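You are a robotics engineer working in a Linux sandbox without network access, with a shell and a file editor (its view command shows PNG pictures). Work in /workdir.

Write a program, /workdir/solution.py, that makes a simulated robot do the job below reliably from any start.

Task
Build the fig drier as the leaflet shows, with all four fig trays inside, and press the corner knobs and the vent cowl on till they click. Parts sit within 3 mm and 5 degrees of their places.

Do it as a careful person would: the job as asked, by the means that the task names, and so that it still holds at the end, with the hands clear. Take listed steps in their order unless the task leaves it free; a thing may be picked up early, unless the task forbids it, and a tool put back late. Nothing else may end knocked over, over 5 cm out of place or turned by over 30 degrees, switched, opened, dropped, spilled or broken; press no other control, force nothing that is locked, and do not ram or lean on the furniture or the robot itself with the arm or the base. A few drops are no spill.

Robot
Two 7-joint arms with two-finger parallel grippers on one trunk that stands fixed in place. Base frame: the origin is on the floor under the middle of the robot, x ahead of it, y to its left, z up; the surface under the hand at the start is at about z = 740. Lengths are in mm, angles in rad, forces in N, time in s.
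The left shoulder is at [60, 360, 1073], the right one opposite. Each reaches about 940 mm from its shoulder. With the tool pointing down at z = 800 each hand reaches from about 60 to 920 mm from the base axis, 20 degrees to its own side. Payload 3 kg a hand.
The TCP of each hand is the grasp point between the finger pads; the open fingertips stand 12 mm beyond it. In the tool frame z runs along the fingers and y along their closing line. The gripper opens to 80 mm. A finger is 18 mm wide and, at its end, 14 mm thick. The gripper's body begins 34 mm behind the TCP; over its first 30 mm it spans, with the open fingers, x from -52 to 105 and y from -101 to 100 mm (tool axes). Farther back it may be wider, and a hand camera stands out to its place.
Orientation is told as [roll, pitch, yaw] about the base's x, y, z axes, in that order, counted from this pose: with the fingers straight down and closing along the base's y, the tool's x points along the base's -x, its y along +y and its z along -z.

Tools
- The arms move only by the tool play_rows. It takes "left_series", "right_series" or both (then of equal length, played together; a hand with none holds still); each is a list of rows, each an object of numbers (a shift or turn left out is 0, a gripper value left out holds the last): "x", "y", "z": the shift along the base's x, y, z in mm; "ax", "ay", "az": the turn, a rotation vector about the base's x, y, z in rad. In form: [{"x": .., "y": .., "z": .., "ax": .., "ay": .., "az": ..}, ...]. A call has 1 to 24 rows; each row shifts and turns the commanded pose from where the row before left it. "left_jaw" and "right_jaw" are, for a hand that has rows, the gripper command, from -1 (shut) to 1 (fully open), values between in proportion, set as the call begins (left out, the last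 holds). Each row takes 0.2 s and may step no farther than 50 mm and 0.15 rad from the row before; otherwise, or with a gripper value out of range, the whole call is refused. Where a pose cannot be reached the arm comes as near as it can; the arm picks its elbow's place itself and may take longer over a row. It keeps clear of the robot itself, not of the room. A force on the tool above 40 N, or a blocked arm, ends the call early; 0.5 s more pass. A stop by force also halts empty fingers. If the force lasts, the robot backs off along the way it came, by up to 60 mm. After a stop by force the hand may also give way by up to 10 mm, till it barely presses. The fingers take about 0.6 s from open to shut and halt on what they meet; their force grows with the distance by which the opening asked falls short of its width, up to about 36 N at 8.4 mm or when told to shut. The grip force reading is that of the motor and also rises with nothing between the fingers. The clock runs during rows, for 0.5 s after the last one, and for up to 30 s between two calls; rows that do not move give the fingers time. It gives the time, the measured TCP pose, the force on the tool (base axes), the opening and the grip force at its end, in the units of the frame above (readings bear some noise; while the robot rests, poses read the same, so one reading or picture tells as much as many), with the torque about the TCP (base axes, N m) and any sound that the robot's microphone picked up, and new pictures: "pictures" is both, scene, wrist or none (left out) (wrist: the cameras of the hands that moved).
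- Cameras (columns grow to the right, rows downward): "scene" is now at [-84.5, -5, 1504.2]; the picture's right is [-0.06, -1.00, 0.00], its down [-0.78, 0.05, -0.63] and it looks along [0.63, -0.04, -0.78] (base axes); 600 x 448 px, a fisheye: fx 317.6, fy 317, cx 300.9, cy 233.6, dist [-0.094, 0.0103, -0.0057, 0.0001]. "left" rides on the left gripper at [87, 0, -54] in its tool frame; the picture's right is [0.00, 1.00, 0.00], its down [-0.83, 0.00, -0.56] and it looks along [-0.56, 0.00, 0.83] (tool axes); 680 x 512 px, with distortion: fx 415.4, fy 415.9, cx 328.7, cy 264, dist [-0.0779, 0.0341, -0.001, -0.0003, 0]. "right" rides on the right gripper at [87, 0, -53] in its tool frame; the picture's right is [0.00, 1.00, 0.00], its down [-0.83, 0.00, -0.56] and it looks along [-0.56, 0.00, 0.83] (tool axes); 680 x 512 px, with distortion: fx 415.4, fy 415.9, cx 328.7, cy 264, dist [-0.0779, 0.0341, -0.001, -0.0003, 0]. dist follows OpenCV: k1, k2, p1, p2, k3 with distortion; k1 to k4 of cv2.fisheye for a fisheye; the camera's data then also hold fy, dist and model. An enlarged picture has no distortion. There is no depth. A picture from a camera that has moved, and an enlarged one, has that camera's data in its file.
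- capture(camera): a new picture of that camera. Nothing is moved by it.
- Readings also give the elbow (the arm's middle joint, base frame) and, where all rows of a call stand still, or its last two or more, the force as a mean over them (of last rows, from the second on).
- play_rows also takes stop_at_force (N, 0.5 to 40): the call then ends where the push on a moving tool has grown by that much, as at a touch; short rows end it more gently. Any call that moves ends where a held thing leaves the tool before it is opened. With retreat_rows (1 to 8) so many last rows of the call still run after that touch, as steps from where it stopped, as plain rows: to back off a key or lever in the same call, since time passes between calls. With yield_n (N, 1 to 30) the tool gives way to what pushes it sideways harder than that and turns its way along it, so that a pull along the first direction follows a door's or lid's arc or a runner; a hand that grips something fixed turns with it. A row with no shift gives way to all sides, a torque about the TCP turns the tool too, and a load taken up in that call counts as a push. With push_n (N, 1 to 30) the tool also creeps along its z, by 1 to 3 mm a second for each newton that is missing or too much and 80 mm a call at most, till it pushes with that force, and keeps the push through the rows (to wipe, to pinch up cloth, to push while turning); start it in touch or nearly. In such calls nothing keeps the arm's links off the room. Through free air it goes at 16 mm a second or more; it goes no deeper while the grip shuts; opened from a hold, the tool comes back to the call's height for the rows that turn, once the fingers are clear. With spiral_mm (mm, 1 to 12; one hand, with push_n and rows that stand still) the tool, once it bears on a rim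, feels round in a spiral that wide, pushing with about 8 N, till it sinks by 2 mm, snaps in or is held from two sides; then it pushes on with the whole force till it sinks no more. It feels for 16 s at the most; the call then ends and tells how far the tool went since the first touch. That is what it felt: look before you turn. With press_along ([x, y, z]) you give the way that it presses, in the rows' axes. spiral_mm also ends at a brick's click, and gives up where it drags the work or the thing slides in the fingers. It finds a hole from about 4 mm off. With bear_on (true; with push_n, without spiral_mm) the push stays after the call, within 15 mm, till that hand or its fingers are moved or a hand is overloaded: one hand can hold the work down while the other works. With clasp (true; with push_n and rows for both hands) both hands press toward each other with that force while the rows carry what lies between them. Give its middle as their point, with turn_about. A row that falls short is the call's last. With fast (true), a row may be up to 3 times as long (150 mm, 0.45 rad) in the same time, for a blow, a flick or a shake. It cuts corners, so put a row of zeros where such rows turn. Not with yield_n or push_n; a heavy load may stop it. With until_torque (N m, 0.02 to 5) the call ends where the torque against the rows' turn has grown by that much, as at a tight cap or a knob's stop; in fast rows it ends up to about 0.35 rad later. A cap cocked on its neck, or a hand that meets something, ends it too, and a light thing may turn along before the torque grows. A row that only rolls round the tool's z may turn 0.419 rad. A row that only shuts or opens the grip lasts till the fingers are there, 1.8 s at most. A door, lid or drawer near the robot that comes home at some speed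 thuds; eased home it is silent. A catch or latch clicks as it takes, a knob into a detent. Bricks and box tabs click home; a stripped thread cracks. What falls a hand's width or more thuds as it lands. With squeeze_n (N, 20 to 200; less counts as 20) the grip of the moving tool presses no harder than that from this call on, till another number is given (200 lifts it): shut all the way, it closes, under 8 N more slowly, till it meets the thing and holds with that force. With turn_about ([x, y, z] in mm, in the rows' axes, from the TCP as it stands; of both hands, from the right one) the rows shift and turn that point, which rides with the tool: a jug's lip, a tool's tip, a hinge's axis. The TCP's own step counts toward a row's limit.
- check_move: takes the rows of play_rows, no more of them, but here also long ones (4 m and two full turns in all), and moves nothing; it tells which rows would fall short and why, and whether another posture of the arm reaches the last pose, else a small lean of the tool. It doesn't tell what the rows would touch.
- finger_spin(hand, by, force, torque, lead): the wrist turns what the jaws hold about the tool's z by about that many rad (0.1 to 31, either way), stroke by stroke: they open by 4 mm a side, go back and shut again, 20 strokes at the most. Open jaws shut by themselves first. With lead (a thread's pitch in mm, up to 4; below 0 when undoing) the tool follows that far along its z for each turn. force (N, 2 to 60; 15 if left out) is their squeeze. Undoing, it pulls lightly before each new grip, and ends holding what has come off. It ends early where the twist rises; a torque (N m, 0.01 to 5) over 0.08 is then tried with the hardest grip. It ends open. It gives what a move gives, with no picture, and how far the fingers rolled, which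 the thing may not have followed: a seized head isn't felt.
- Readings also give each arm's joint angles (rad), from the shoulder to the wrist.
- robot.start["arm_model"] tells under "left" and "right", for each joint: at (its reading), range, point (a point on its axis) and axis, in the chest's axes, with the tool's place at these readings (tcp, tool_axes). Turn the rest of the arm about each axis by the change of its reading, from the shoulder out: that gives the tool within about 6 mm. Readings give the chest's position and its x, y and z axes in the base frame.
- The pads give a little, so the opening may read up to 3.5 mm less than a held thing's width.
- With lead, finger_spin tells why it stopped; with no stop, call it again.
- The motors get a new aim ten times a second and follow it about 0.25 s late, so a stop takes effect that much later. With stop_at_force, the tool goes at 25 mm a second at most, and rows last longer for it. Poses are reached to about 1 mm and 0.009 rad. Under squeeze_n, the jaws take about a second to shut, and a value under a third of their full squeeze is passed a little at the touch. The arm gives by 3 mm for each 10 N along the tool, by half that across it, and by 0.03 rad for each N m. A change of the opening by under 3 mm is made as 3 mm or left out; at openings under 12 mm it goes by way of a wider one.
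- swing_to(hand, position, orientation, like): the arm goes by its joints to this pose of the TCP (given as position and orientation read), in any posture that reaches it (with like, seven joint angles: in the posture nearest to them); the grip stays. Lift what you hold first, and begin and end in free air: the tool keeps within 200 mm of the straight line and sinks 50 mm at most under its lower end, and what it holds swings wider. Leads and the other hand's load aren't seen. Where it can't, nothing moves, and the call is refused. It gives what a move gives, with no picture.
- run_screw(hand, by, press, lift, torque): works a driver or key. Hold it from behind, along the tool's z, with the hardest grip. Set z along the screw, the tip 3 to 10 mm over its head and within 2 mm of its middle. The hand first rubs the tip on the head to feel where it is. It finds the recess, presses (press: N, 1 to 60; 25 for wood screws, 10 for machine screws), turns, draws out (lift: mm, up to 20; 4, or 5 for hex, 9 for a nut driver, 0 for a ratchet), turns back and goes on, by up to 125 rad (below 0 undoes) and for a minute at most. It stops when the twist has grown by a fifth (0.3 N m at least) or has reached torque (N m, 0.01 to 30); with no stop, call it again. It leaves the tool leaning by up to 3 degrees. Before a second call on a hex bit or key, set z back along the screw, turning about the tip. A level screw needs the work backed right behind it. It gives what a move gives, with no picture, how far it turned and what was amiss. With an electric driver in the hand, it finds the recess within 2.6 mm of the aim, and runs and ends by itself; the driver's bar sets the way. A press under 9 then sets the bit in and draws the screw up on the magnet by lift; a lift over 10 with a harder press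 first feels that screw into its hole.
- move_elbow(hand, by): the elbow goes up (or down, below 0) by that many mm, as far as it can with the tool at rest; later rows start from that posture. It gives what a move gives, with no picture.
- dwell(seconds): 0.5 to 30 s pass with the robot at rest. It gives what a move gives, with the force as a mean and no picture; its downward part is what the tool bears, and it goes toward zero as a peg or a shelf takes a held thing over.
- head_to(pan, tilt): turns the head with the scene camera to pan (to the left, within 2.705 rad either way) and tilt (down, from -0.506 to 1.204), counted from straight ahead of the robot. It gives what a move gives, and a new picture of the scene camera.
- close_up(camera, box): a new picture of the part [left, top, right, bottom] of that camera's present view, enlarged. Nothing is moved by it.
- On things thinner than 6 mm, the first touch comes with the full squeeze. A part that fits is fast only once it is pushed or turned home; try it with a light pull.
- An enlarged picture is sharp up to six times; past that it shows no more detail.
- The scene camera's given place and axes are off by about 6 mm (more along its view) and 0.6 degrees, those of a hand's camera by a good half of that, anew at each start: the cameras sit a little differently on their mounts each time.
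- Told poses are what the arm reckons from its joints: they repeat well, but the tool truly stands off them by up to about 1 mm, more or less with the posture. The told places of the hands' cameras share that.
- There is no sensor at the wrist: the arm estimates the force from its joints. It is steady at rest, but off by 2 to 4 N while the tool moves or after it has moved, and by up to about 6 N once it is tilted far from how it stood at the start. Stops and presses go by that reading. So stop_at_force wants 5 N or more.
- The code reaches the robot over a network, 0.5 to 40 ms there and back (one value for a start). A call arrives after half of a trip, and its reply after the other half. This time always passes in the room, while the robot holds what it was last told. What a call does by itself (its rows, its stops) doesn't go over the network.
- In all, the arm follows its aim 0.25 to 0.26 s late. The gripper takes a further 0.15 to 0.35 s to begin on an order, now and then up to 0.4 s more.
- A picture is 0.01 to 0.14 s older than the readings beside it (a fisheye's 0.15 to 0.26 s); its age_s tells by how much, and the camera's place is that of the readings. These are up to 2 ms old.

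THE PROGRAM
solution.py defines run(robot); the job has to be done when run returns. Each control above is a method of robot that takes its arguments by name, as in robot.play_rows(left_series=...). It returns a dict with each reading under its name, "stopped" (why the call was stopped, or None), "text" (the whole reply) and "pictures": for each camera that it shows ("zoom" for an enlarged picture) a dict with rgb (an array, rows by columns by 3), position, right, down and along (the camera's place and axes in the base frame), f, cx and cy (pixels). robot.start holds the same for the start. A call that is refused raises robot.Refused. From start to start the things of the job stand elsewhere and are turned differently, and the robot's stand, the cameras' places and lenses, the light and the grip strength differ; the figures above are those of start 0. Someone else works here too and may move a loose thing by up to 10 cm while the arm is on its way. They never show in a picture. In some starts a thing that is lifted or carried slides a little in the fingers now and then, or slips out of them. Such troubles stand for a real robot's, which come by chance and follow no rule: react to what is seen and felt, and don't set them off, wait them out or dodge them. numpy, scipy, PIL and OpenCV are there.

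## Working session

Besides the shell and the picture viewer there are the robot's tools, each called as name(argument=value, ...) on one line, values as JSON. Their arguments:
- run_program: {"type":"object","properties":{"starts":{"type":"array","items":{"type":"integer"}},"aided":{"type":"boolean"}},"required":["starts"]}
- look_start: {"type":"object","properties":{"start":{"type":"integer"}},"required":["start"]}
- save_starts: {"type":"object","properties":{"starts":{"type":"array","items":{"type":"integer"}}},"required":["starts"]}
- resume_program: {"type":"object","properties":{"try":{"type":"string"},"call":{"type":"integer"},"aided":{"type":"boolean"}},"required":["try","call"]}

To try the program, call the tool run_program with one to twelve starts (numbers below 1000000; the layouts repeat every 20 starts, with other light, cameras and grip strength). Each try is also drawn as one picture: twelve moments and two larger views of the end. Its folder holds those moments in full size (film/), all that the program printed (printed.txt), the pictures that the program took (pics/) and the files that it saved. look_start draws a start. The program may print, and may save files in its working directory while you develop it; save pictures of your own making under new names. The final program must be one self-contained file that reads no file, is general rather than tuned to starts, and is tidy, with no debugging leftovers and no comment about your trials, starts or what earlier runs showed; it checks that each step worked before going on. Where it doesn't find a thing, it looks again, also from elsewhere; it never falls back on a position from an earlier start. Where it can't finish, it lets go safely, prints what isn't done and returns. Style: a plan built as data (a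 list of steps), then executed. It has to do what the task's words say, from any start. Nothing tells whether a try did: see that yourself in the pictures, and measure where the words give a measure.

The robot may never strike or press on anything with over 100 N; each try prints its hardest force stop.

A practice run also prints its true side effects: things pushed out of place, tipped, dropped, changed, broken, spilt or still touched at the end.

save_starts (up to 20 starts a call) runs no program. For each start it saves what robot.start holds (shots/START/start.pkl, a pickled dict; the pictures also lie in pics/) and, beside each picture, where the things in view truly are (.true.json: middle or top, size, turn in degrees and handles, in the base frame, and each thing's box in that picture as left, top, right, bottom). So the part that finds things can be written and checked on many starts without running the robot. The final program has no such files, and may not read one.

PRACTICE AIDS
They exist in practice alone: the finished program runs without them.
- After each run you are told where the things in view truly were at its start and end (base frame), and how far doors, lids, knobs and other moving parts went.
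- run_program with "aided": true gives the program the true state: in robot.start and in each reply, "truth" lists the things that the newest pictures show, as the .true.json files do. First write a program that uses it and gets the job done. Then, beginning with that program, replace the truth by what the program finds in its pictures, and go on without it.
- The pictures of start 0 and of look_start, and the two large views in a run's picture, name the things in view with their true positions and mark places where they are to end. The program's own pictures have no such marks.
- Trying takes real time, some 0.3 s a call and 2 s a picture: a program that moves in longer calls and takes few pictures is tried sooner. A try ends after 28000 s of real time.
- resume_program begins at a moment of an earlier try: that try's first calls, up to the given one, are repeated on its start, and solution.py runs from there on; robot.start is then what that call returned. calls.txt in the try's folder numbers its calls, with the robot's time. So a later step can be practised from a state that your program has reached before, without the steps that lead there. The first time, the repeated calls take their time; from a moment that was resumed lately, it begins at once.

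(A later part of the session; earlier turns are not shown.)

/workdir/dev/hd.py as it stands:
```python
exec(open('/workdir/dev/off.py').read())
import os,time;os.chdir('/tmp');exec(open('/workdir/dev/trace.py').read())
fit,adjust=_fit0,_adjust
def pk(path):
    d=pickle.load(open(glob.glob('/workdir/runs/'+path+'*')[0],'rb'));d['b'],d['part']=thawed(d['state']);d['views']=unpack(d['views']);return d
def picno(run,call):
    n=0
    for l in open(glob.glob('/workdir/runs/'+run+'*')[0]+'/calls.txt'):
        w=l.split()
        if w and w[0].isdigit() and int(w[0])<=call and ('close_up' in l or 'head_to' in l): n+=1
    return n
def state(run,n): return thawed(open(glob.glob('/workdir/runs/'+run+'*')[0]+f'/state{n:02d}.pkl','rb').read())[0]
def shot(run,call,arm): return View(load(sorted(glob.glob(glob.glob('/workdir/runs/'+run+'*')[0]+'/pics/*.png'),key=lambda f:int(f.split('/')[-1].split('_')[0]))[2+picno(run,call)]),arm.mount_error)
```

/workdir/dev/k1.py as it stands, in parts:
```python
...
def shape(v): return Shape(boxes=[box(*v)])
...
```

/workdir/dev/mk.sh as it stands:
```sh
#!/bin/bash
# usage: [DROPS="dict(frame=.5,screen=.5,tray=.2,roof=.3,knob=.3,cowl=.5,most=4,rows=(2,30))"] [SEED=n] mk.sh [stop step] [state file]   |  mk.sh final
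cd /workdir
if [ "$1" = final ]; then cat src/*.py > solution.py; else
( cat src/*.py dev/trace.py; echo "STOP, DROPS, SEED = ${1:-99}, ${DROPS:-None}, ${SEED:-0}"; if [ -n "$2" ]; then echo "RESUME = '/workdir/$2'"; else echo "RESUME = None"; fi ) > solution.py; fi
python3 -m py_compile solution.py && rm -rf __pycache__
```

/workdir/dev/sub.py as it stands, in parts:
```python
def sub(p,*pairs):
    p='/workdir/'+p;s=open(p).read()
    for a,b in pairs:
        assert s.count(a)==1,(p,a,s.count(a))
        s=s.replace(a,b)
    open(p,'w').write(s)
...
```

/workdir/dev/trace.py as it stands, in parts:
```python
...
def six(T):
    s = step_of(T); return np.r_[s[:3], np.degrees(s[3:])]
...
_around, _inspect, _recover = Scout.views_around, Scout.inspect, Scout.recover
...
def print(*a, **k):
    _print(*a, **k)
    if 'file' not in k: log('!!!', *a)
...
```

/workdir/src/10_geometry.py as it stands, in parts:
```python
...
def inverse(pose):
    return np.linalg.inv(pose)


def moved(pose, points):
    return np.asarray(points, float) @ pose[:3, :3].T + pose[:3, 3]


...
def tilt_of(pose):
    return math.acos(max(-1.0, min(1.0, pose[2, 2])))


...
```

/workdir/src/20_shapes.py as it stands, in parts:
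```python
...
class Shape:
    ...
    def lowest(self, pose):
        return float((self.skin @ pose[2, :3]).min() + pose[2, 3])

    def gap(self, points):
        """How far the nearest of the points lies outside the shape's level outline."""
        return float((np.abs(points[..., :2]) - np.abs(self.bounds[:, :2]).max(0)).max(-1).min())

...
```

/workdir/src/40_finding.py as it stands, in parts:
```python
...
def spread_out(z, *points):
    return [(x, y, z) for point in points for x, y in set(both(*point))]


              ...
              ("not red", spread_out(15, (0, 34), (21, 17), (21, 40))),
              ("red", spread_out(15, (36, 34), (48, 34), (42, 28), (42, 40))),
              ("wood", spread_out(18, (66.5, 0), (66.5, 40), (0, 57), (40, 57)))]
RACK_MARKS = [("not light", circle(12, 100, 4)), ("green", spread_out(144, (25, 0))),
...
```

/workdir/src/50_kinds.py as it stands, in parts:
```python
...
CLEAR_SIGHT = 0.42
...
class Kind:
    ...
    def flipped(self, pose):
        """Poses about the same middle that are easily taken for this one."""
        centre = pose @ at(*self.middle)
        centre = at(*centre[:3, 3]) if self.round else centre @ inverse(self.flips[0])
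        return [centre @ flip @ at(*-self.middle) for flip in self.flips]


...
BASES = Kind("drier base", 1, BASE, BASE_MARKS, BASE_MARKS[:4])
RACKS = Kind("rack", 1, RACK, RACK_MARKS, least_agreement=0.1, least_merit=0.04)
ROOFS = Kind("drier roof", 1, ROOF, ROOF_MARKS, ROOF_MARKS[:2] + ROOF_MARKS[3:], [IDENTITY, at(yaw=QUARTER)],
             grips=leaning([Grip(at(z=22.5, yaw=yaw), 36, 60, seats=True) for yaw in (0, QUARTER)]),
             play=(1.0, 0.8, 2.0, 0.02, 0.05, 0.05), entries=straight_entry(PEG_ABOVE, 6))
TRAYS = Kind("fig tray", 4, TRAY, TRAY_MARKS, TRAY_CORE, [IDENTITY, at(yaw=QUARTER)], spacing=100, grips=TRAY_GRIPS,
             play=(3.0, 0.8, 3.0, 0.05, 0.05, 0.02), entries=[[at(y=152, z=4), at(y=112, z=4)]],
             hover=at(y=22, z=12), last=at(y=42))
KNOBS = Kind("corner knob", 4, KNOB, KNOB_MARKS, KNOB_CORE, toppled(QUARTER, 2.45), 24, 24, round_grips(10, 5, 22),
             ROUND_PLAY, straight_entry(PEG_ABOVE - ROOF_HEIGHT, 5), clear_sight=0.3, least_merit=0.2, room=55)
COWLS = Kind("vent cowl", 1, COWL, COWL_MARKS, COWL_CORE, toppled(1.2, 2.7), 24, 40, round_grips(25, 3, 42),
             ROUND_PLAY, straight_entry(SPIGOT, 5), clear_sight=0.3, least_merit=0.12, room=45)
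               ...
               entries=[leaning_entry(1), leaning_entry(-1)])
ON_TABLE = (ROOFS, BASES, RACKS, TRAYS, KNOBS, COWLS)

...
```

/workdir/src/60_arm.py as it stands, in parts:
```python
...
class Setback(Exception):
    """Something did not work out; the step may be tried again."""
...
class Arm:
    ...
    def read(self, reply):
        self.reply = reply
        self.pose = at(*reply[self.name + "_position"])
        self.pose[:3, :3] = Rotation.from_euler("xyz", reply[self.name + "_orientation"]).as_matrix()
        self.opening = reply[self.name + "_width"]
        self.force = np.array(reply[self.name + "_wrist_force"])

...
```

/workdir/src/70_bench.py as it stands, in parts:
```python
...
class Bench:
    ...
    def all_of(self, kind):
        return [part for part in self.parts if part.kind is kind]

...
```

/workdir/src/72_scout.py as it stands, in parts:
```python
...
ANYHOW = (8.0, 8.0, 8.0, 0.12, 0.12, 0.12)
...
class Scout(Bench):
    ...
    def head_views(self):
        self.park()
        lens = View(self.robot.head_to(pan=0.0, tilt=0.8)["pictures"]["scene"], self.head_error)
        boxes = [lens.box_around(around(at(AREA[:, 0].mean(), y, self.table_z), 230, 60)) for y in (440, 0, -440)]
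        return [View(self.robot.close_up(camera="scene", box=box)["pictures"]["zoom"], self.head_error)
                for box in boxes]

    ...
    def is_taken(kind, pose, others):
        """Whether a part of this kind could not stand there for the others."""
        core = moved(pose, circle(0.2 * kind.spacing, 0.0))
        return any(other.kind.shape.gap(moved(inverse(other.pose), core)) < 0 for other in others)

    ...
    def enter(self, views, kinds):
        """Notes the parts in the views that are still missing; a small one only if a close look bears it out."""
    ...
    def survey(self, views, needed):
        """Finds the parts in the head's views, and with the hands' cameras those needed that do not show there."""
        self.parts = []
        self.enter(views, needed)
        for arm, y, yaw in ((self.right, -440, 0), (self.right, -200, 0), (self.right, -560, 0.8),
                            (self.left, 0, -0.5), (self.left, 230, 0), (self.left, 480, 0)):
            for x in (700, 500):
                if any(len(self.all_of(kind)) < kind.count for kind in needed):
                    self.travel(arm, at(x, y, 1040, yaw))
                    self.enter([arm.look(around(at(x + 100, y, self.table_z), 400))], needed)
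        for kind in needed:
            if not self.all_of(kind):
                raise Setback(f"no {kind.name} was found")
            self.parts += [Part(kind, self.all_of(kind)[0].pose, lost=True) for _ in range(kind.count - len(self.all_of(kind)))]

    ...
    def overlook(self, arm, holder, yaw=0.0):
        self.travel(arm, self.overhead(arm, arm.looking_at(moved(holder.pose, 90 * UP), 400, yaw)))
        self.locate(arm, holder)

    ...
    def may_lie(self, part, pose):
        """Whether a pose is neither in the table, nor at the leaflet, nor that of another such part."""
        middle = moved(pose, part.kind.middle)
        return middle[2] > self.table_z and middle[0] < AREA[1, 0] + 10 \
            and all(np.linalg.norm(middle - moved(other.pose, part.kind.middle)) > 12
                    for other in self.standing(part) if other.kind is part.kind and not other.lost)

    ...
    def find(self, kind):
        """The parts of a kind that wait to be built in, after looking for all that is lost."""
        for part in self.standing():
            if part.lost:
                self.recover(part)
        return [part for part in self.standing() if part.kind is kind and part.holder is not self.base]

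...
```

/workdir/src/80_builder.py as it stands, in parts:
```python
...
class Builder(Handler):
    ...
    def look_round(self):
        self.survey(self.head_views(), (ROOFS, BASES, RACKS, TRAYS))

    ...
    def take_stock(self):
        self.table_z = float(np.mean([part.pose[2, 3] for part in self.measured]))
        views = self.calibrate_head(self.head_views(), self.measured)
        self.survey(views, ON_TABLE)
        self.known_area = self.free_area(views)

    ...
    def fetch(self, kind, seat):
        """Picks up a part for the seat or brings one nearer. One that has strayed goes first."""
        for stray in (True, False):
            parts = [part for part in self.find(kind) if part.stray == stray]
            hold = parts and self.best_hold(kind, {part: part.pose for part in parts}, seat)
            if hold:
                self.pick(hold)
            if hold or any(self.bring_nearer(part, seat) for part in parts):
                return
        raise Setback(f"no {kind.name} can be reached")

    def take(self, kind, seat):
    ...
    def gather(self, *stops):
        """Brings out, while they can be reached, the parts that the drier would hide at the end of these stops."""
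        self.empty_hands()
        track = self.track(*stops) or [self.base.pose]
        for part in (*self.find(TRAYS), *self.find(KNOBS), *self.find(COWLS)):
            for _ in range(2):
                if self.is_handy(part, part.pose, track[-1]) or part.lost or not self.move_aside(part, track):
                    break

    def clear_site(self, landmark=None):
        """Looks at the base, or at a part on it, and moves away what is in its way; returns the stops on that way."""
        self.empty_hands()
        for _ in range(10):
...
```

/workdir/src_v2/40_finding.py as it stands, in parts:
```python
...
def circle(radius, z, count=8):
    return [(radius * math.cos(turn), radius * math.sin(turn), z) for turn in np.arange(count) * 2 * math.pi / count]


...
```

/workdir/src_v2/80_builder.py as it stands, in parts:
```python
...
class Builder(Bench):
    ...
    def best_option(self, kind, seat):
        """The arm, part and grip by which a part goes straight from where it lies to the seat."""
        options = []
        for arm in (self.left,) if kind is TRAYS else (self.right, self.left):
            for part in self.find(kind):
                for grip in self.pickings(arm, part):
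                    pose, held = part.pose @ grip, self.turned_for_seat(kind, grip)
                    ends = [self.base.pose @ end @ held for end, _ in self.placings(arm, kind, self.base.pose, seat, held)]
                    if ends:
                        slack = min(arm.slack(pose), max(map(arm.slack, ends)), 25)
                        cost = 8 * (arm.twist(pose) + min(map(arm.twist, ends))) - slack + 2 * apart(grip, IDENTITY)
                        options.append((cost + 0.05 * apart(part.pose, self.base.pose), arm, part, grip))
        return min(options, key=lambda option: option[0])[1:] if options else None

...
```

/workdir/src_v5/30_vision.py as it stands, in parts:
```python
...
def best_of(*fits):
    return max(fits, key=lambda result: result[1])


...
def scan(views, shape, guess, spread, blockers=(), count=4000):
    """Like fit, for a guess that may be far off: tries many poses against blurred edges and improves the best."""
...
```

```bash
cd /workdir && cp -r src src_v6 && cat > /tmp/e.py <<'E'
exec(open('/workdir/dev/sub.py').read())
sub('src/40_finding.py',
('''              ("red", spread_out(15, (36, 34), (48, 34), (42, 28), (42, 40))),
              ("wood", spread_out(18, (66.5, 0), (66.5, 40), (0, 57), (40, 57)))]''',
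 '''              ("red", spread_out(15, (36, 34), (48, 34), (42, 28), (42, 40)))]'''))
sub('src/50_kinds.py',
('ON_TABLE = (ROOFS, BASES, RACKS, TRAYS, KNOBS, COWLS)','LARGE, SMALL = (ROOFS, BASES, RACKS, TRAYS), (KNOBS, COWLS)'))
sub('src/72_scout.py',
('''        core = moved(pose, circle(0.2 * kind.spacing, 0.0))
        return any(other.kind.shape.gap(moved(inverse(other.pose), core)) < 0 for other in others)''',
 '''        core = moved(pose, circle(0.0 if kind.round else 0.2 * kind.spacing, 0.0))
        return any(other.kind.shape.gap(moved(inverse(other.pose), core)) < 0 for other in others)'''),
('''        self.parts = []
        self.enter(views, needed)''','''        self.enter(views, needed)'''),
('''        for _ in range(2):
            pose, agreement = best_of((pose, agreement), *(scan(views, kind.shape, start, ANYHOW, blockers)
                                                           for start in kind.flipped(pose)))
        if agreement < CLEAR_SIGHT or not self.may_lie(part, pose):
            return False''',
'''        for _ in range(2):
            for start in kind.flipped(pose):
                other, seen = scan(views, kind.shape, start, ANYHOW, blockers)
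                sunk = max(0.0, self.table_z - kind.shape.lowest(other) - 1.5)
                pose, agreement = best_of((pose, agreement), (other, seen - 0.02 * sunk))
        if agreement < CLEAR_SIGHT * (1.0 if kind.round or part.searches < 2 else 0.85) or not self.may_lie(part, pose):
            return False'''))
sub('src/80_builder.py',
('''        self.survey(self.head_views(), (ROOFS, BASES, RACKS, TRAYS))''','''        self.parts = []
        self.survey(self.head_views(), LARGE)'''),
('''        self.survey(views, ON_TABLE)
''','''        self.parts = []
        self.survey(views, LARGE)
        self.overlook(self.right, self.all_of(RACKS)[0])
        self.survey(views, SMALL)
'''),
('''                return
        raise Setback(f"no {kind.name} can be reached")''','''                return
        for part in self.find(kind):
            part.lost = True  # it may not lie as it seemed to
        raise Setback(f"no {kind.name} can be reached")'''))
E
python3 /tmp/e.py; grep -n "ON_TABLE" src/*.py dev/*.py | cut -c1-110
```

```text
dev/f1.py:7:    for k in ON_TABLE:
dev/hv.py:25:        views=[View(changed(load(f),gain),err) for f in fs]; b=Fake(); b.enter(views,ON_TABLE); T
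dev/hv.py:26:        for k in ON_TABLE:
dev/n1.py:8:    b=Builder(r); K={k.name:k for k in ON_TABLE}
dev/trace.py:71:_KINDS = {k.name: k for k in (*ON_TABLE, FRAMES, SCREENS)}
```

```bash
cd /workdir && cat > /tmp/e.py <<'E'
exec(open('/workdir/dev/sub.py').read())
sub('src/72_scout.py',('circle(0.0 if kind.round else 0.2 * kind.spacing, 0.0)','circle(0.2 * kind.spacing, 0.0)'))
E
python3 /tmp/e.py; sed -i 's/(\*ON_TABLE, FRAMES/(*LARGE, *SMALL, FRAMES/' dev/trace.py; sed -i 's/ON_TABLE/LARGE+SMALL/g' dev/hv.py dev/n1.py
export OMP_NUM_THREADS=1; cat > /tmp/a.py <<'E'
exec(open('/workdir/dev/hd.py').read())
for r in sys.argv[1:]:
    run,n=r.split(':');d=pk(f'{run}/insp{int(n):04d}');b,part=d['b'],d['part'];b.views_around=lambda *a:d['views'];part.searches=1
    g=d['guess'];g=g if g is not None else part.pose
    ok=_inspect(b,part,g);print(r,ok,six(part.pose),'tilt %.0f'%np.degrees(tilt_of(part.pose)),flush=True)
E
(python3 /tmp/a.py 037_start32:645 036_start32:589 036_start32:612 036_start31:145 > /tmp/o1 2>&1 & python3 /tmp/a.py 036_start20:160 028_start10:624 028_start10:671 022_start2:418 >/tmp/o2 2>&1; wait); cat /tmp/o1 /tmp/o2 | cut -c1-200
```

```text
037_start32:645 True [ 854.75 -140.5   739.22    0.5     0.25    1.3 ] tilt 1
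036_start32:589 True [ 854.33 -139.69  739.61    1.24   -4.18  171.68] tilt 3
036_start32:612 True [ 854.62 -141.27  739.67   -0.05    0.65  171.72] tilt 0
036_start31:145 True [ 928.59 -416.89  741.92    0.13   -0.16  160.57] tilt 0
036_start20:160 True [ 919.43 -469.02  740.41    0.16    0.27  174.79] tilt 0
028_start10:624 True [ 680.21 -141.87  740.99    0.32    0.64   35.01] tilt 1
028_start10:671 True [ 696.59 -181.18  752.3  -116.      8.46  111.06] tilt 91
Traceback (most recent call last):
  File "/tmp/a.py", line 4, in <module>
    g=d['guess'];g=g if g is not None else part.pose
      ~^^^^^^^^^
KeyError: 'guess'
```

```bash
cd /workdir && dev/mk.sh 99 && cat dev/sum.sh
```

```text
#!/bin/bash
# sum.sh runprefix : one line per run plus setbacks
for d in /workdir/runs/$1*; do echo "== $(basename $d) $(grep '=====' $d/log.txt | tail -1)"; grep -E '!!!|STOP stopped|HEARD' $d/log.txt | grep -v "'snap')\]" | sed -E 's/^([0-9]+ [^ ]+) .*(STOP|HEARD)/\1 \2/' | cut -c1-${W:-200} | head -${N:-12}; done
```

run_program(starts=[32,112,34,117,105,109], aided=true)

```text
start 32: the program ran to its end; ended at 915 s after 627 calls; force stops 0; side effects: none; picture: runs/038_start32/film.png
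truly, at the start (base frame, mm): drier base middle [792.0, -1.0, 749.0], turned -91.0 degrees; side frame middle [835.0, -186.0, 835.0], turned 90.0 degrees; side frame middle [835.0, -334.0, 835.0], turned -90.0 degrees; fly screen middle [835.0, -230.0, 815.0], turned 0.0 degrees; fly screen middle [835.0, -280.0, 815.0], turned 0.0 degrees; fig tray middle [671.0, 240.0, 749.0], turned -93.0 degrees; fig tray middle [646.0, 429.0, 749.0], turned 153.0 degrees; fig tray middle [594.0, -31.0, 749.0], turned -84.0 degrees; fig tray middle [825.0, 415.0, 749.0], turned 99.0 degrees; drier roof middle [625.0, -243.0, 752.0], turned -94.0 degrees; corner knob middle [855.0, -142.0, 750.0], turned -80.0 degrees; corner knob middle [601.0, -389.0, 750.0], turned 172.0 degrees; corner knob middle [764.0, -563.0, 750.0], turned 121.0 degrees; corner knob middle [742.0, -394.0, 750.0], turned 171.0 degrees; vent cowl middle [772.0, -484.0, 758.0], turned 130.0 degrees
truly, at the end (base frame, mm): drier base middle [625.0, 21.0, 749.0], turned -91.0 degrees; side frame middle [627.0, 98.0, 831.0], turned 89.0 degrees; side frame middle [623.0, -56.0, 831.0], turned -91.0 degrees; fly screen middle [558.0, 23.0, 828.0], turned 89.0 degrees; fly screen middle [692.0, 20.0, 828.0], turned 89.0 degrees; fig tray middle [626.0, 21.0, 783.0], turned -91.0 degrees; fig tray middle [625.0, 22.0, 815.0], turned 89.0 degrees; fig tray middle [625.0, 22.0, 879.0], turned -91.0 degrees; fig tray middle [625.0, 21.0, 847.0], turned 89.0 degrees; drier roof middle [626.0, 21.0, 912.0], turned -91.0 degrees; corner knob middle [691.0, -64.0, 918.0], turned -147.0 degrees; corner knob middle [559.0, 106.0, 918.0], turned -147.0 degrees; corner knob middle [555.0, -61.0, 918.0], turned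 169.0 degrees; corner knob middle [695.0, 103.0, 918.0], turned -179.0 degrees; vent cowl middle [626.0, 21.0, 932.0], turned 174.0 degrees
press corner knob 4 on till it clicks: the fingers missed the corner knob
press corner knob 4 on till it clicks: the corner knob slipped out of the fingers
built

start 112: the program ran to its end; ended at 3341 s after 1824 calls; force stops 0; side effects: drier back on the floor; picture: runs/038_start112/film.png
truly, at the start (base frame, mm): drier base middle [792.0, -1.0, 749.0], turned -91.0 degrees; side frame middle [835.0, -186.0, 835.0], turned 90.0 degrees; side frame middle [835.0, -334.0, 835.0], turned -90.0 degrees; fly screen middle [835.0, -230.0, 815.0], turned 0.0 degrees; fly screen middle [835.0, -280.0, 815.0], turned 0.0 degrees; fig tray middle [671.0, 240.0, 749.0], turned -93.0 degrees; fig tray middle [646.0, 429.0, 749.0], turned 153.0 degrees; fig tray middle [594.0, -31.0, 749.0], turned -84.0 degrees; fig tray middle [825.0, 415.0, 749.0], turned 99.0 degrees; drier roof middle [625.0, -243.0, 752.0], turned -94.0 degrees; corner knob middle [855.0, -142.0, 750.0], turned -80.0 degrees; corner knob middle [601.0, -389.0, 750.0], turned 172.0 degrees; corner knob middle [764.0, -563.0, 750.0], turned 121.0 degrees; corner knob middle [742.0, -394.0, 750.0], turned 171.0 degrees; vent cowl middle [772.0, -484.0, 758.0], turned 130.0 degrees
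truly, at the end (base frame, mm): drier base middle [692.0, 15.0, 749.0], turned -94.0 degrees; side frame middle [698.0, 92.0, 831.0], turned 87.0 degrees; side frame middle [688.0, -62.0, 831.0], turned -94.0 degrees; fly screen middle [440.0, -47.0, 4.0], turned 140.0 degrees; fly screen middle [760.0, 10.0, 828.0], turned 86.0 degrees; fig tray middle [696.0, 15.0, 783.0], turned -94.0 degrees; fig tray middle [693.0, 13.0, 847.0], turned 86.0 degrees; fig tray middle [693.0, 14.0, 879.0], turned -94.0 degrees; fig tray middle [693.0, 15.0, 815.0], turned 86.0 degrees; drier roof middle [625.0, -243.0, 752.0], turned -94.0 degrees; corner knob middle [855.0, -142.0, 750.0], turned -80.0 degrees; corner knob middle [601.0, -389.0, 750.0], turned 172.0 degrees; vent cowl middle [772.0, -484.0, 758.0], turned 130.0 degrees
slide the back screen down: the fly screen slipped out of the fingers
slide fig tray 1 in: the fig tray does not sit in its place
slide fig tray 1 in: the fig tray does not go in
slide fig tray 1 in: the fig tray does not go in
slide fig tray 1 in: the fig tray is not where it was
slide the front screen down: the fly screen slipped out of the fingers
slide the front screen down: the fingers missed the fly screen
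slide the front screen down: a fly screen is nowhere to be seen
slide the front screen down: a fly screen is nowhere to be seen
slide the front screen down: a fly screen is nowhere to be seen
slide the front screen down: a fly screen is nowhere to be seen
slide the front screen down: a fly screen is nowhere to be seen
slide the front screen down: a fly screen is nowhere to be seen
slide the front screen down: a fly screen is nowhere to be seen
slide the front screen down: a fly screen is nowhere to be seen
FAILED at 14 slide the front screen down

start 34: the program ran to its end; ended at 743 s after 556 calls; force stops 0; side effects: none; picture: runs/038_start34/film.png
truly, at the start (base frame, mm): drier base middle [777.0, 44.0, 749.0], turned 179.0 degrees; side frame middle [835.0, -136.0, 835.0], turned 90.0 degrees; side frame middle [835.0, -284.0, 835.0], turned -90.0 degrees; fly screen middle [835.0, -180.0, 815.0], turned 0.0 degrees; fly screen middle [835.0, -230.0, 815.0], turned 0.0 degrees; fig tray middle [590.0, 239.0, 749.0], turned 86.0 degrees; fig tray middle [623.0, 463.0, 749.0], turned 151.0 degrees; fig tray middle [819.0, 270.0, 749.0], turned -108.0 degrees; fig tray middle [828.0, 492.0, 749.0], turned -7.0 degrees; drier roof middle [642.0, -221.0, 752.0], turned -92.0 degrees; corner knob middle [763.0, -375.0, 750.0], turned 179.0 degrees; corner knob middle [643.0, -398.0, 750.0], turned -42.0 degrees; corner knob middle [713.0, -402.0, 750.0], turned 68.0 degrees; corner knob middle [559.0, -449.0, 750.0], turned 137.0 degrees; vent cowl middle [844.0, -387.0, 758.0], turned 98.0 degrees
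truly, at the end (base frame, mm): drier base middle [645.0, 15.0, 749.0], turned 180.0 degrees; side frame middle [567.0, 15.0, 831.0], turned 180.0 degrees; side frame middle [722.0, 15.0, 831.0], turned 0.0 degrees; fly screen middle [645.0, 83.0, 828.0], turned 0.0 degrees; fly screen middle [644.0, -51.0, 828.0], turned 0.0 degrees; fig tray middle [645.0, 17.0, 783.0], turned -180.0 degrees; fig tray middle [644.0, 15.0, 847.0], turned 180.0 degrees; fig tray middle [643.0, 16.0, 815.0], turned 180.0 degrees; fig tray middle [643.0, 16.0, 879.0], turned 180.0 degrees; drier roof middle [644.0, 14.0, 912.0], turned 0.0 degrees; corner knob middle [729.0, 83.0, 918.0], turned -157.0 degrees; corner knob middle [728.0, -53.0, 918.0], turned -13.0 degrees; corner knob middle [561.0, 83.0, 918.0], turned 109.0 degrees; corner knob middle [560.0, -53.0, 918.0], turned 172.0 degrees; vent cowl middle [644.0, 14.0, 932.0], turned 136.0 degrees
built

start 117: the program ran to its end; ended at 868 s after 610 calls; force stops 0; side effects: none; picture: runs/038_start117/film.png
truly, at the start (base frame, mm): drier base middle [814.0, 107.0, 749.0], turned -91.0 degrees; side frame middle [835.0, -86.0, 835.0], turned 90.0 degrees; side frame middle [835.0, -234.0, 835.0], turned -90.0 degrees; fly screen middle [835.0, -130.0, 815.0], turned 0.0 degrees; fly screen middle [835.0, -180.0, 815.0], turned 0.0 degrees; fig tray middle [632.0, 161.0, 749.0], turned -1.0 degrees; fig tray middle [643.0, 590.0, 749.0], turned -71.0 degrees; fig tray middle [793.0, 316.0, 749.0], turned -76.0 degrees; fig tray middle [860.0, 502.0, 749.0], turned -70.0 degrees; drier roof middle [621.0, -128.0, 752.0], turned -83.0 degrees; corner knob middle [685.0, -480.0, 750.0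], turned -1.0 degrees; corner knob middle [617.0, 56.0, 750.0], turned -88.0 degrees; corner knob middle [606.0, -345.0, 750.0], turned -26.0 degrees; corner knob middle [750.0, -368.0, 750.0], turned 55.0 degrees; vent cowl middle [662.0, -312.0, 758.0], turned 177.0 degrees
truly, at the end (base frame, mm): drier base middle [605.0, 110.0, 749.0], turned -92.0 degrees; side frame middle [609.0, 188.0, 831.0], turned 88.0 degrees; side frame middle [603.0, 33.0, 831.0], turned -92.0 degrees; fly screen middle [539.0, 113.0, 828.0], turned 88.0 degrees; fig tray middle [606.0, 110.0, 783.0], turned 87.0 degrees; fig tray middle [606.0, 110.0, 847.0], turned 87.0 degrees; fig tray middle [606.0, 110.0, 879.0], turned -93.0 degrees; fig tray middle [606.0, 111.0, 815.0], turned -93.0 degrees; drier roof middle [607.0, 110.0, 912.0], turned -92.0 degrees; corner knob middle [541.0, 197.0, 918.0], turned -79.0 degrees; corner knob middle [677.0, 191.0, 918.0], turned 13.0 degrees; corner knob middle [534.0, 30.0, 918.0], turned 94.0 degrees; vent cowl middle [607.0, 110.0, 932.0], turned -146.0 degrees
slide fig tray 1 in: the fingers met something beside the fig tray
built

start 105: the program ran to its end; ended at 825 s after 597 calls; force stops 0; side effects: none; picture: runs/038_start105/film.png
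truly, at the start (base frame, mm): drier base middle [709.0, 5.0, 749.0], turned -95.0 degrees; side frame middle [835.0, -186.0, 835.0], turned 90.0 degrees; side frame middle [835.0, -334.0, 835.0], turned -90.0 degrees; fly screen middle [835.0, -230.0, 815.0], turned 0.0 degrees; fly screen middle [835.0, -280.0, 815.0], turned 0.0 degrees; fig tray middle [643.0, 236.0, 749.0], turned -83.0 degrees; fig tray middle [632.0, 434.0, 749.0], turned 146.0 degrees; fig tray middle [818.0, 231.0, 749.0], turned -103.0 degrees; fig tray middle [834.0, 445.0, 749.0], turned 106.0 degrees; drier roof middle [618.0, -231.0, 752.0], turned -91.0 degrees; corner knob middle [567.0, 34.0, 750.0], turned 42.0 degrees; corner knob middle [605.0, -439.0, 750.0], turned -177.0 degrees; corner knob middle [747.0, -421.0, 750.0], turned 39.0 degrees; corner knob middle [804.0, -476.0, 750.0], turned 35.0 degrees; vent cowl middle [659.0, -384.0, 758.0], turned 81.0 degrees; leaflet middle [1037.0, 310.0, 873.0], turned -93.0 degrees
truly, at the end (base frame, mm): drier base middle [633.0, 6.0, 749.0], turned -96.0 degrees; side frame middle [641.0, 83.0, 831.0], turned 84.0 degrees; side frame middle [623.0, -71.0, 831.0], turned -96.0 degrees; fly screen middle [566.0, 14.0, 828.0], turned 83.0 degrees; fig tray middle [633.0, 7.0, 783.0], turned -97.0 degrees; fig tray middle [632.0, 7.0, 815.0], turned 83.0 degrees; fig tray middle [633.0, 6.0, 847.0], turned -97.0 degrees; fig tray middle [633.0, 5.0, 879.0], turned 83.0 degrees; drier roof middle [632.0, 7.0, 912.0], turned -96.0 degrees; corner knob middle [574.0, 97.0, 918.0], turned 48.0 degrees; corner knob middle [709.0, 82.0, 918.0], turned -136.0 degrees; corner knob middle [555.0, -70.0, 918.0], turned 74.0 degrees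; vent cowl middle [632.0, 7.0, 932.0], turned 117.0 degrees
built

start 109: the program ran to its end; ended at 846 s after 633 calls; force stops 0; side effects: none; picture: runs/038_start109/film.png
truly, at the start (base frame, mm): drier base middle [865.0, -41.0, 749.0], turned -1.0 degrees; side frame middle [835.0, -186.0, 835.0], turned 90.0 degrees; side frame middle [835.0, -334.0, 835.0], turned -90.0 degrees; fly screen middle [835.0, -230.0, 815.0], turned 0.0 degrees; fly screen middle [835.0, -280.0, 815.0], turned 0.0 degrees; fig tray middle [586.0, 148.0, 749.0], turned 83.0 degrees; fig tray middle [623.0, 350.0, 749.0], turned -122.0 degrees; fig tray middle [827.0, 189.0, 749.0], turned -112.0 degrees; fig tray middle [836.0, 372.0, 749.0], turned -83.0 degrees; drier roof middle [648.0, -199.0, 752.0], turned -91.0 degrees; corner knob middle [708.0, -422.0, 750.0], turned 74.0 degrees; corner knob middle [629.0, -331.0, 750.0], turned -73.0 degrees; corner knob middle [688.0, -534.0, 750.0], turned -91.0 degrees; corner knob middle [667.0, -376.0, 750.0], turned -45.0 degrees; vent cowl middle [891.0, -473.0, 758.0], turned 64.0 degrees
truly, at the end (base frame, mm): drier base middle [618.0, 16.0, 749.0], turned -1.0 degrees; side frame middle [541.0, 18.0, 831.0], turned 178.0 degrees; side frame middle [695.0, 14.0, 831.0], turned -1.0 degrees; fly screen middle [620.0, 84.0, 828.0], turned -1.0 degrees; fly screen middle [617.0, -50.0, 828.0], turned -1.0 degrees; fig tray middle [618.0, 17.0, 847.0], turned 179.0 degrees; fig tray middle [618.0, 17.0, 815.0], turned 179.0 degrees; fig tray middle [619.0, 16.0, 783.0], turned 179.0 degrees; fig tray middle [619.0, 17.0, 879.0], turned 179.0 degrees; drier roof middle [618.0, 17.0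, 912.0], turned -1.0 degrees; corner knob middle [536.0, 86.0, 918.0], turned 117.0 degrees; corner knob middle [703.0, 82.0, 918.0], turned -49.0 degrees; corner knob middle [533.0, -50.0, 918.0], turned -42.0 degrees; corner knob middle [700.0, -54.0, 918.0], turned -20.0 degrees; vent cowl middle [618.0, 17.0, 932.0], turned 104.0 degrees
built
```

```bash
cd /workdir && grep -E '!!!|=====|HEARD' runs/038_start112/log.txt | grep -v "snap" | cut -c1-190 | head -44
```

```text
0 ===== 0 find the parts 0s
6 ===== 1 calibrate the right hand's camera 20s
20 ===== 2 calibrate the left hand's camera 38s
35 ===== 3 take stock of the parts 58s
52 ===== 4 clear a place to build at 100s
76 ===== 5 peg the nearer side frame into the base 138s
100 ===== 6 draw the base within reach 167s
124 ===== 7 peg the other side frame into the base 221s
150 ===== 8 bring out the parts that the drier would hide 255s
150 ===== 9 slide the back screen down 258s
163 !!! slide the back screen down: the fly screen slipped out of the fingers
176 !!! inspect fly screen True q [67.7 65.4 65.3 52.9] mid [826.7 -280.7 806.5] tilt 0 true [834.0, -280.0] z745.0 yaw0.0 tilt0 9s
207 ===== 10 slide fig tray 1 in 329s
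256 !!! slide fig tray 1 in: the fig tray does not sit in its place
332 !!! slide fig tray 1 in: the fig tray does not go in
401 !!! slide fig tray 1 in: the fig tray does not go in
412 !!! slide fig tray 1 in: the fig tray is not where it was
440 !!! inspect fig tray True q [53.7 53.5 32.3 30.4] mid [694.9 13.3 782.8] tilt 0 true [696.0, 15.0] z774.0 yaw-94.0 tilt0 15s
442 ===== 11 slide fig tray 2 in 706s
482 ===== 12 slide fig tray 3 in 746s
520 ===== 13 slide fig tray 4 in 784s
558 ===== 14 slide the front screen down 818s
571 !!! slide the front screen down: the fly screen slipped out of the fingers
595 !!! inspect fly screen True q [48.0 47.5 44.4 40.0] mid [626.0 3.0 912.9] tilt 98 true [627.0, 4.0] z900.0 yaw35.0 tilt98 15s
607 set_jaws<close_on r t933.1 2 [0. 0. 0.] -> [588.4, 54.2, 915.3] [-0.115, 0.066, 0.611] F [1.6, 0.0, 0.5] w 27.0  [('HEARD', 'thud')]
608 !!! slide the front screen down: the fingers missed the fly screen
635 !!! inspect fly screen False q [18.9 17.4 16.5 15.0] mid [815.9 -166.4 758.7] tilt 93 true [760.0, 10.0] z758.0 yaw86.0 tilt0 14s
643 !!! inspect fly screen False q [12.0 12.0 10.7 10.7] mid [825.2 33.2 793.9] tilt 39 true [760.0, 10.0] z758.0 yaw86.0 tilt0 11s
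649 !!! inspect fly screen False q [27.5 26.9 24.2 19.6] mid [821.0 -232.9 838.3] tilt 86 true [760.0, 10.0] z758.0 yaw86.0 tilt0 8s
680 !!! inspect fly screen False q [20.9 18.5 14.0 10.4] mid [466.2 147.3 832.6] tilt 151 true [760.0, 10.0] z758.0 yaw86.0 tilt0 24s
697 !!! inspect fly screen False q [14.1 13.7 13.1 13.0] mid [506.8 138.2 897.4] tilt 80 true [760.0, 10.0] z758.0 yaw86.0 tilt0 23s
713 !!! inspect fly screen False q [11.3 11.0 10.2 9.9] mid [489.1 209.4 849.5] tilt 107 true [760.0, 10.0] z758.0 yaw86.0 tilt0 24s
741 !!! inspect fly screen False q [21.6 21.2 20.7 13.4] mid [474.5 -186.8 810.5] tilt 74 true [760.0, 10.0] z758.0 yaw86.0 tilt0 25s
759 !!! inspect fly screen False q [10.7 10.7 10.5 10.1] mid [512.9 -214.0 881.5] tilt 138 true [760.0, 10.0] z758.0 yaw86.0 tilt0 25s
775 !!! inspect fly screen False q [13.2 12.0 11.9 11.9] mid [511.3 -87.9 911.7] tilt 149 true [760.0, 10.0] z758.0 yaw86.0 tilt0 23s
796 !!! inspect fly screen False q [29.8 27.5 25.4 12.4] mid [477.3 505.2 832.2] tilt 36 true [760.0, 10.0] z758.0 yaw86.0 tilt0 15s
811 !!! inspect fly screen False q [28.8 28.0 25.5 15.7] mid [514.0 420.6 808.2] tilt 87 true [760.0, 10.0] z758.0 yaw86.0 tilt0 22s
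827 !!! inspect fly screen False q [21.2 19.2 17.1 11.5] mid [525.2 419.4 814.4] tilt 89 true [760.0, 10.0] z758.0 yaw86.0 tilt0 22s
847 !!! inspect fly screen False q [14.9 10.7 10.7 9.3] mid [499.9 -525.2 884.6] tilt 90 true [760.0, 10.0] z758.0 yaw86.0 tilt0 14s
861 !!! inspect fly screen False q [11.9 11.5 11.0 10.7] mid [514.9 -615.2 857.5] tilt 45 true [760.0, 10.0] z758.0 yaw86.0 tilt0 19s
880 !!! inspect fly screen False q [13.3 13.0 12.4 10.9] mid [510.7 -382.1 876.7] tilt 76 true [760.0, 10.0] z758.0 yaw86.0 tilt0 25s
880 !!! slide the front screen down: a fly screen is nowhere to be seen
904 !!! inspect fly screen False q [21.7 21.5 20.2 18.5] mid [793.0 -172.4 748.9] tilt 90 true [760.0, 10.0] z758.0 yaw86.0 tilt0 10s
911 !!! inspect fly screen False q [25.4 19.4 15.1 14.8] mid [801.2 -45.2 805.9] tilt 87 true [760.0, 10.0] z758.0 yaw86.0 tilt0 10s
```

View /workdir/runs/038_start112/film.png

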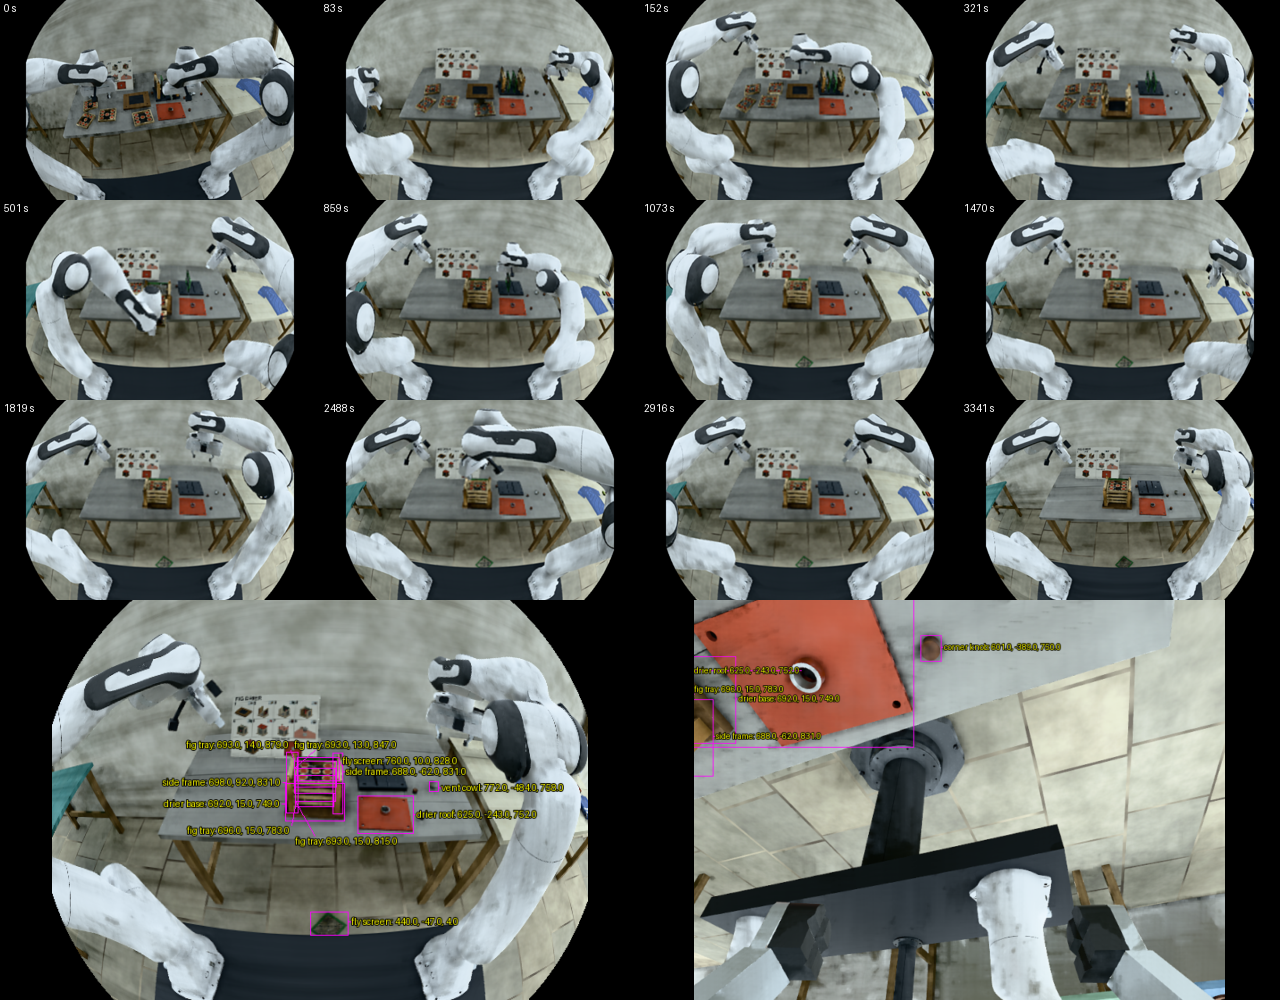

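```bash
cd /workdir && cat dev/lc.sh; W=215 dev/lc.sh 038_start112 222 262 'adj|STOP|!!!|feel|locate' | head -40; echo; W=215 dev/lc.sh 038_start112 560 610 | grep -v "views_around\|cross<withdraw" | head -40
```

```text
#!/bin/bash
# lc.sh run fromcall tocall [grep]
awk -v a=$2 -v b=$3 '$1>=a && $1<=b' /workdir/runs/$1*/log.txt | grep -E "${4:-.}" | sed -E 's/\] F \[/ F[/; s/, / /g; s/ +/ /g; s/stopped in //; s/; the commanded pose.*//' | cut -c1-${W:-210}
223 adj line_up TRAY n1 q 0.00 0.72 0.66 0.67 [0.9 0.5 -0.4 0.1 0.0 -0.0] [0.6 -0.9 -0.5 0.3 -0.1 0.0] at [444.5 24.2 788.5 -0.6 -0.2 88.0] rel [-2.1 174.2 49.2 -0.6 0.2 -0.0] true [446.0 26.0] z788.0 yaw-92.0 tilt0
227 adj engage TRAY n3 q 0.00 0.70 0.58 0.55 [-0.5 -4.2 0.2 0.0 0.0 -1.6] [-0.0 0.3 0.8 -0.5 -0.0 -0.1] at [507.1 24.8 777.0 0.8 0.4 88.2] rel [-2.0 115.8 37.3 0.8 -0.2 1.7] true [509.0 26.0] z776.0 yaw-92.0 tilt1
229 locate drier base [64.7 65.3 65.1 65.6 65.3 65.0 64.9 65.1] [623.9 20.3 738.7 0.0 -0.1 86.1] d [0.8 -1.1 -0.9 -0.1 -0.1 -0.4]
232 adj line_up TRAY n1 q 0.00 0.72 0.64 0.62 [-0.3 -0.3 0.0 0.1 -0.0 -0.0] [-0.1 -0.0 -0.5 0.2 0.1 0.0] at [450.5 31.8 788.3 0.0 -0.6 85.9] rel [-0.1 174.1 48.7 -0.4 -0.4 -0.2] true [452.0 33.0] z787.0 yaw-94.0 til
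237 adj engage TRAY n1 q 0.00 0.70 0.63 0.59 [0.1 0.4 0.1 0.1 -0.0 -0.0] [-0.1 0.1 0.2 -0.1 -0.2 -0.1] at [513.3 27.4 777.7 -0.1 0.2 86.3] rel [-0.3 110.7 38.1 0.0 0.2 0.3] true [515.0 29.0] z777.0 yaw-93.0 tilt0
238 feel<slide_in l t419.9 14 [68.5 -4.4 -0.2] -> [525.9 26.9 794.9] [0.0 0.0 -1.631 F[-0.2 0.8 -1.3] w 6.4 
239 feel<slide_in l t421.1 3 [ 0. 0. -4.3] -> [525.8 26.8 791.5] [0.0 -0.002 -1.633 F[0.7 -0.3 0.4] w 6.4 
247 feel<push_tray l t431.0 12 [44.1 -3. -0. ] -> [505.5 27.9 791.8] [0.0 0.001 -1.641 F[-0.1 1.0 0.8] w 79.9 
249 adj push_tray TRAY n1 q 0.69 0.61 0.65 0.67 [-1.2 0.3 1.1 0.0 -0.0 0.0] [0.2 0.3 -1.3 0.9 -0.9 0.5] at [620.9 20.5 772.1 1.5 -0.0 86.6] rel [1.4 2.5 31.7 1.0 -0.9 0.5] true [621.0 21.0] z774.0 yaw-94.0 tilt0
250 feel<push_tray l t431.9 1 [ 3. -0.2 -0. ] -> [507.7 28.2 791.5] [0.0 0.001 -1.641 F[-0.3 1.5 0.2] w 79.9 
252 adj push_tray TRAY n1 q 0.69 0.70 0.64 0.81 [0.2 0.1 1.2 0.1 -0.0 0.1] [-0.5 2.0 0.2 0.5 -0.7 0.3] at [621.3 18.5 774.7 1.0 -0.1 86.4] rel [-0.7 1.9 34.1 0.5 -0.7 0.2] true [623.0 21.0] z774.0 yaw-94.0 tilt0
253 feel<push_tray l t432.9 1 [ 2.4 -0.2 -0. ] -> [509.9 28.1 791.4] [0.0 0.001 -1.641 F[-0.2 1.1 0.2] w 79.9 
255 adj push_tray TRAY n3 q 0.72 0.67 0.65 0.69 [-0.1 -0.3 1.4 0.1 -0.0 -0.0] [3.2 -1.7 -4.6 1.2 -0.8 0.4] at [627.4 22.1 770.0 1.6 0.3 86.6] rel [3.4 -3.7 29.3 1.2 -0.8 0.4] true [625.0 21.0] z774.0 yaw-94.0 tilt0
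256 !!! slide fig tray 1 in: the fig tray does not sit in its place

560 cross<travel r t848.0 12 [226.2 -18.4 -75.5] -> [757.2 -256.1 1137.8] [-0.004 -0.006 -0.005 F[2.0 -0.4 0.6] w 79.7 
561 locate rack [54.0 64.4 66.8 62.2 39.3 34.7 66.9 65.1 66.8 66.5] [833.1 -256.3 739.6 -0.1 -0.0 89.9] d [-0.1 1.7 2.1 -0.1 -0.1 0.1]
562 set_jaws<pick r t853.5 2 [0. 0. 0.] -> [756.4 -256.5 1137.4] [-0.005 -0.004 -0.005 F[1.5 0.4 1.2] w 29.8 
563 cross<travel r t855.6 8 [ 76.5 25.2 -166. ] -> [833.2 -230.7 972.0] [0.005 0.0 0.005 F[1.0 -1.4 1.0] w 29.8 
564 cross<travel r t856.6 2 [ -0.3 -0.6 -52.4] -> [833.0 -231.5 919.5] [-0.004 -0.002 -0.004 F[1.9 0.1 1.2] w 29.8 
564 grip right fly screen 0 tilt 0.00
565 fit sight<close_on SCREEN q=0.74 [834.9 -231.6 743.7 -0.2 -0.1 89.6] d [-0.3 -1.8 -0.8 -0.1 0.1 -0.3] true [835.0 -230.0] z745.0 yaw0.0 tilt0
566 settle<close_on r t857.4 1 [ 1.5 0.1 -9.8] -> [834.1 -231.0 910.3] [-0.004 -0.003 -0.004 F[1.0 -0.5 2.0] w 29.8 
567 feel<close_on r t859.3 7 [ 0.1 -0. -26. ] -> [833.7 -231.1 883.7] [-0.004 -0.002 -0.004 F[1.5 -1.3 1.1] w 29.8 
568 set_jaws<close_on r t860.6 2 [0. 0. 0.] -> [833.8 -231.1 883.7] [-0.004 -0.003 -0.004 F[1.6 -1.2 1.3] w 6.9 
569 pick<fetch r t861.8 3 [ 0. 0. 30.] -> [834.3 -231.0 913.6] [-0.004 -0.002 -0.004 F[0.6 -0.4 0.3] w 6.9 
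570 cross<travel r t864.9 15 [-207. 249.7 166.9] -> [665.1 -27.3 1080.4] [0.003 -0.005 1.228 F[0.1 0.3 -0.2] w 0.0 STOP row 14 (right hand): the held thing left the tool
571 set_jaws<let_go r t866.4 2 [0. 0. 0.] -> [665.0 -27.2 1080.4] [0.005 -0.005 1.227 F[0.5 1.3 -1.2] w 30.0 
571 !!! slide the front screen down: the fly screen slipped out of the fingers
573 cross<travel r t870.1 9 [ 40.2 -120.1 -17.5] -> [705.2 -147.6 1063.1] [-0.005 -0.199 1.901 F[1.7 0.3 2.3] w 79.7 
575 cross<travel r t873.1 12 [-114.8 17.9 -0.5] -> [589.7 -129.8 1061.9] [0.004 -0.201 0.944 F[1.5 -1.5 1.5] w 79.7 
577 cross<travel r t875.7 10 [-51.6 103.8 0.7] -> [538.4 -26.4 1063.5] [-0.003 -0.204 0.0 F[2.0 -2.7 0.7] w 79.7 
580 cross<travel l t881.3 8 [ 61.6 -186.9 -151.1] -> [591.3 77.4 1061.2] [0.002 -0.199 -0.948 F[1.0 0.7 1.0] w 79.7 
582 cross<travel l t883.9 10 [115.2 15.7 1.7] -> [706.3 92.5 1062.1] [-0.003 -0.199 -1.906 F[0.1 -1.0 1.7] w 79.7 
583 views recover 5 from call 571 [665.0 -26.9 789.4]
584 cross<travel l t887.6 5 [-39.1 30.1 122.7] -> [667.8 121.1 1184.6] [0.003 -0.199 -1.895 F[1.7 0.5 2.1] w 79.7 
586 cross<travel l t890.3 10 [-115.6 -14.9 0.2] -> [553.2 106.4 1185.1] [-0.002 -0.199 -0.951 F[2.1 1.2 0.2] w 79.7 
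588 cross<travel l t892.8 10 [ -54.4 -103.3 -0.3] -> [499.0 3.0 1184.2] [0.004 -0.201 0.004 F[2.2 1.9 -0.2] w 79.7 
589 move_elbow l t894.0 [499.2 3.1 1184.1] [58.9 268.0 1385.9] [-0.572 -0.26 1.183 1.92 0.133 1.159 0.574] 
592 cross<travel r t899.0 5 [ 20.4 136.8 -27.1] -> [551.2 -100.2 1186.1] [-0.002 -0.197 0.944 F[1.7 -0.3 2.0] w 79.7 
594 cross<travel r t901.6 10 [114.7 -17.6 0.4] -> [664.8 -117.6 1186.5] [-0.004 -0.202 1.903 F[0.8 -1.8 -0.7] w 79.7 
595 views inspect 5 from call 583 [625.7 2.7 913.3]
595 !!! inspect fly screen True q [48.0 47.5 44.4 40.0] mid [626.0 3.0 912.9] tilt 98 true [627.0 4.0] z900.0 yaw35.0 tilt98 15s
598 set_jaws<pick r t915.1 2 [0. 0. 0.] -> [329.5 -621.6 1049.8] [0.002 -0.002 0.0 F[0.9 0.1 1.6] w 26.6 
600 cross<travel r t923.8 21 [256.9 681.5 -74.9] -> [586.3 59.5 974.8] [-0.129 0.007 0.608 F[-0.1 -0.4 0.2] w 26.6 
601 cross<travel r t925.2 1 [ 0.1 0.4 -22.2] -> [586.8 60.5 953.4] [-0.131 0.007 0.616 F[1.8 -0.3 0.3] w 26.6 
601 grip right fly screen 86 pinch tilt 0.13
602 fit sight<close_on SCREEN q=0.62 [665.4 -53.9 924.0 -48.3 -86.5 -37.9] d [2.0 -0.5 -0.0 0.3 1.0 3.4] true [627.0 4.0] z900.0 yaw35.0 tilt98
603 settle<close_on r t926.0 1 [ 1.3 -1.1 -5.4] -> [587.3 60.0 947.7] [-0.115 0.066 0.611 F[1.0 0.8 2.9] w 26.6 
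604 settle<close_on r t926.7 1 [ 1. -1. 0.] -> [588.4 58.9 947.4] [-0.115 0.066 0.611 F[1.1 1.9 1.3] w 26.6 
605 feel<close_on r t930.5 16 [ 0.4 -4.2 -31.7] -> [588.4 54.2 915.3] [-0.115 0.066 0.611 F[1.6 0.0 0.5] w 26.6 
606 set_jaws<close_on r t931.8 2 [0. 0. 0.] -> [588.4 54.2 915.3] [-0.115 0.066 0.611 F[1.6 0.0 0.6] w 0.0 
607 set_jaws<close_on r t933.1 2 [0. 0. 0.] -> [588.4 54.2 915.3] [-0.115 0.066 0.611 F[1.6 0.0 0.5] w 27.0 [('HEARD' 'thud')]
608 close_on<close_on r t934.2 3 [-0.5 5.9 44.6] -> [588.5 60.3 960.0] [-0.115 0.066 0.611 F[1.6 -0.8 1.5] w 27.0 
608 !!! slide the front screen down: the fingers missed the fly screen
```

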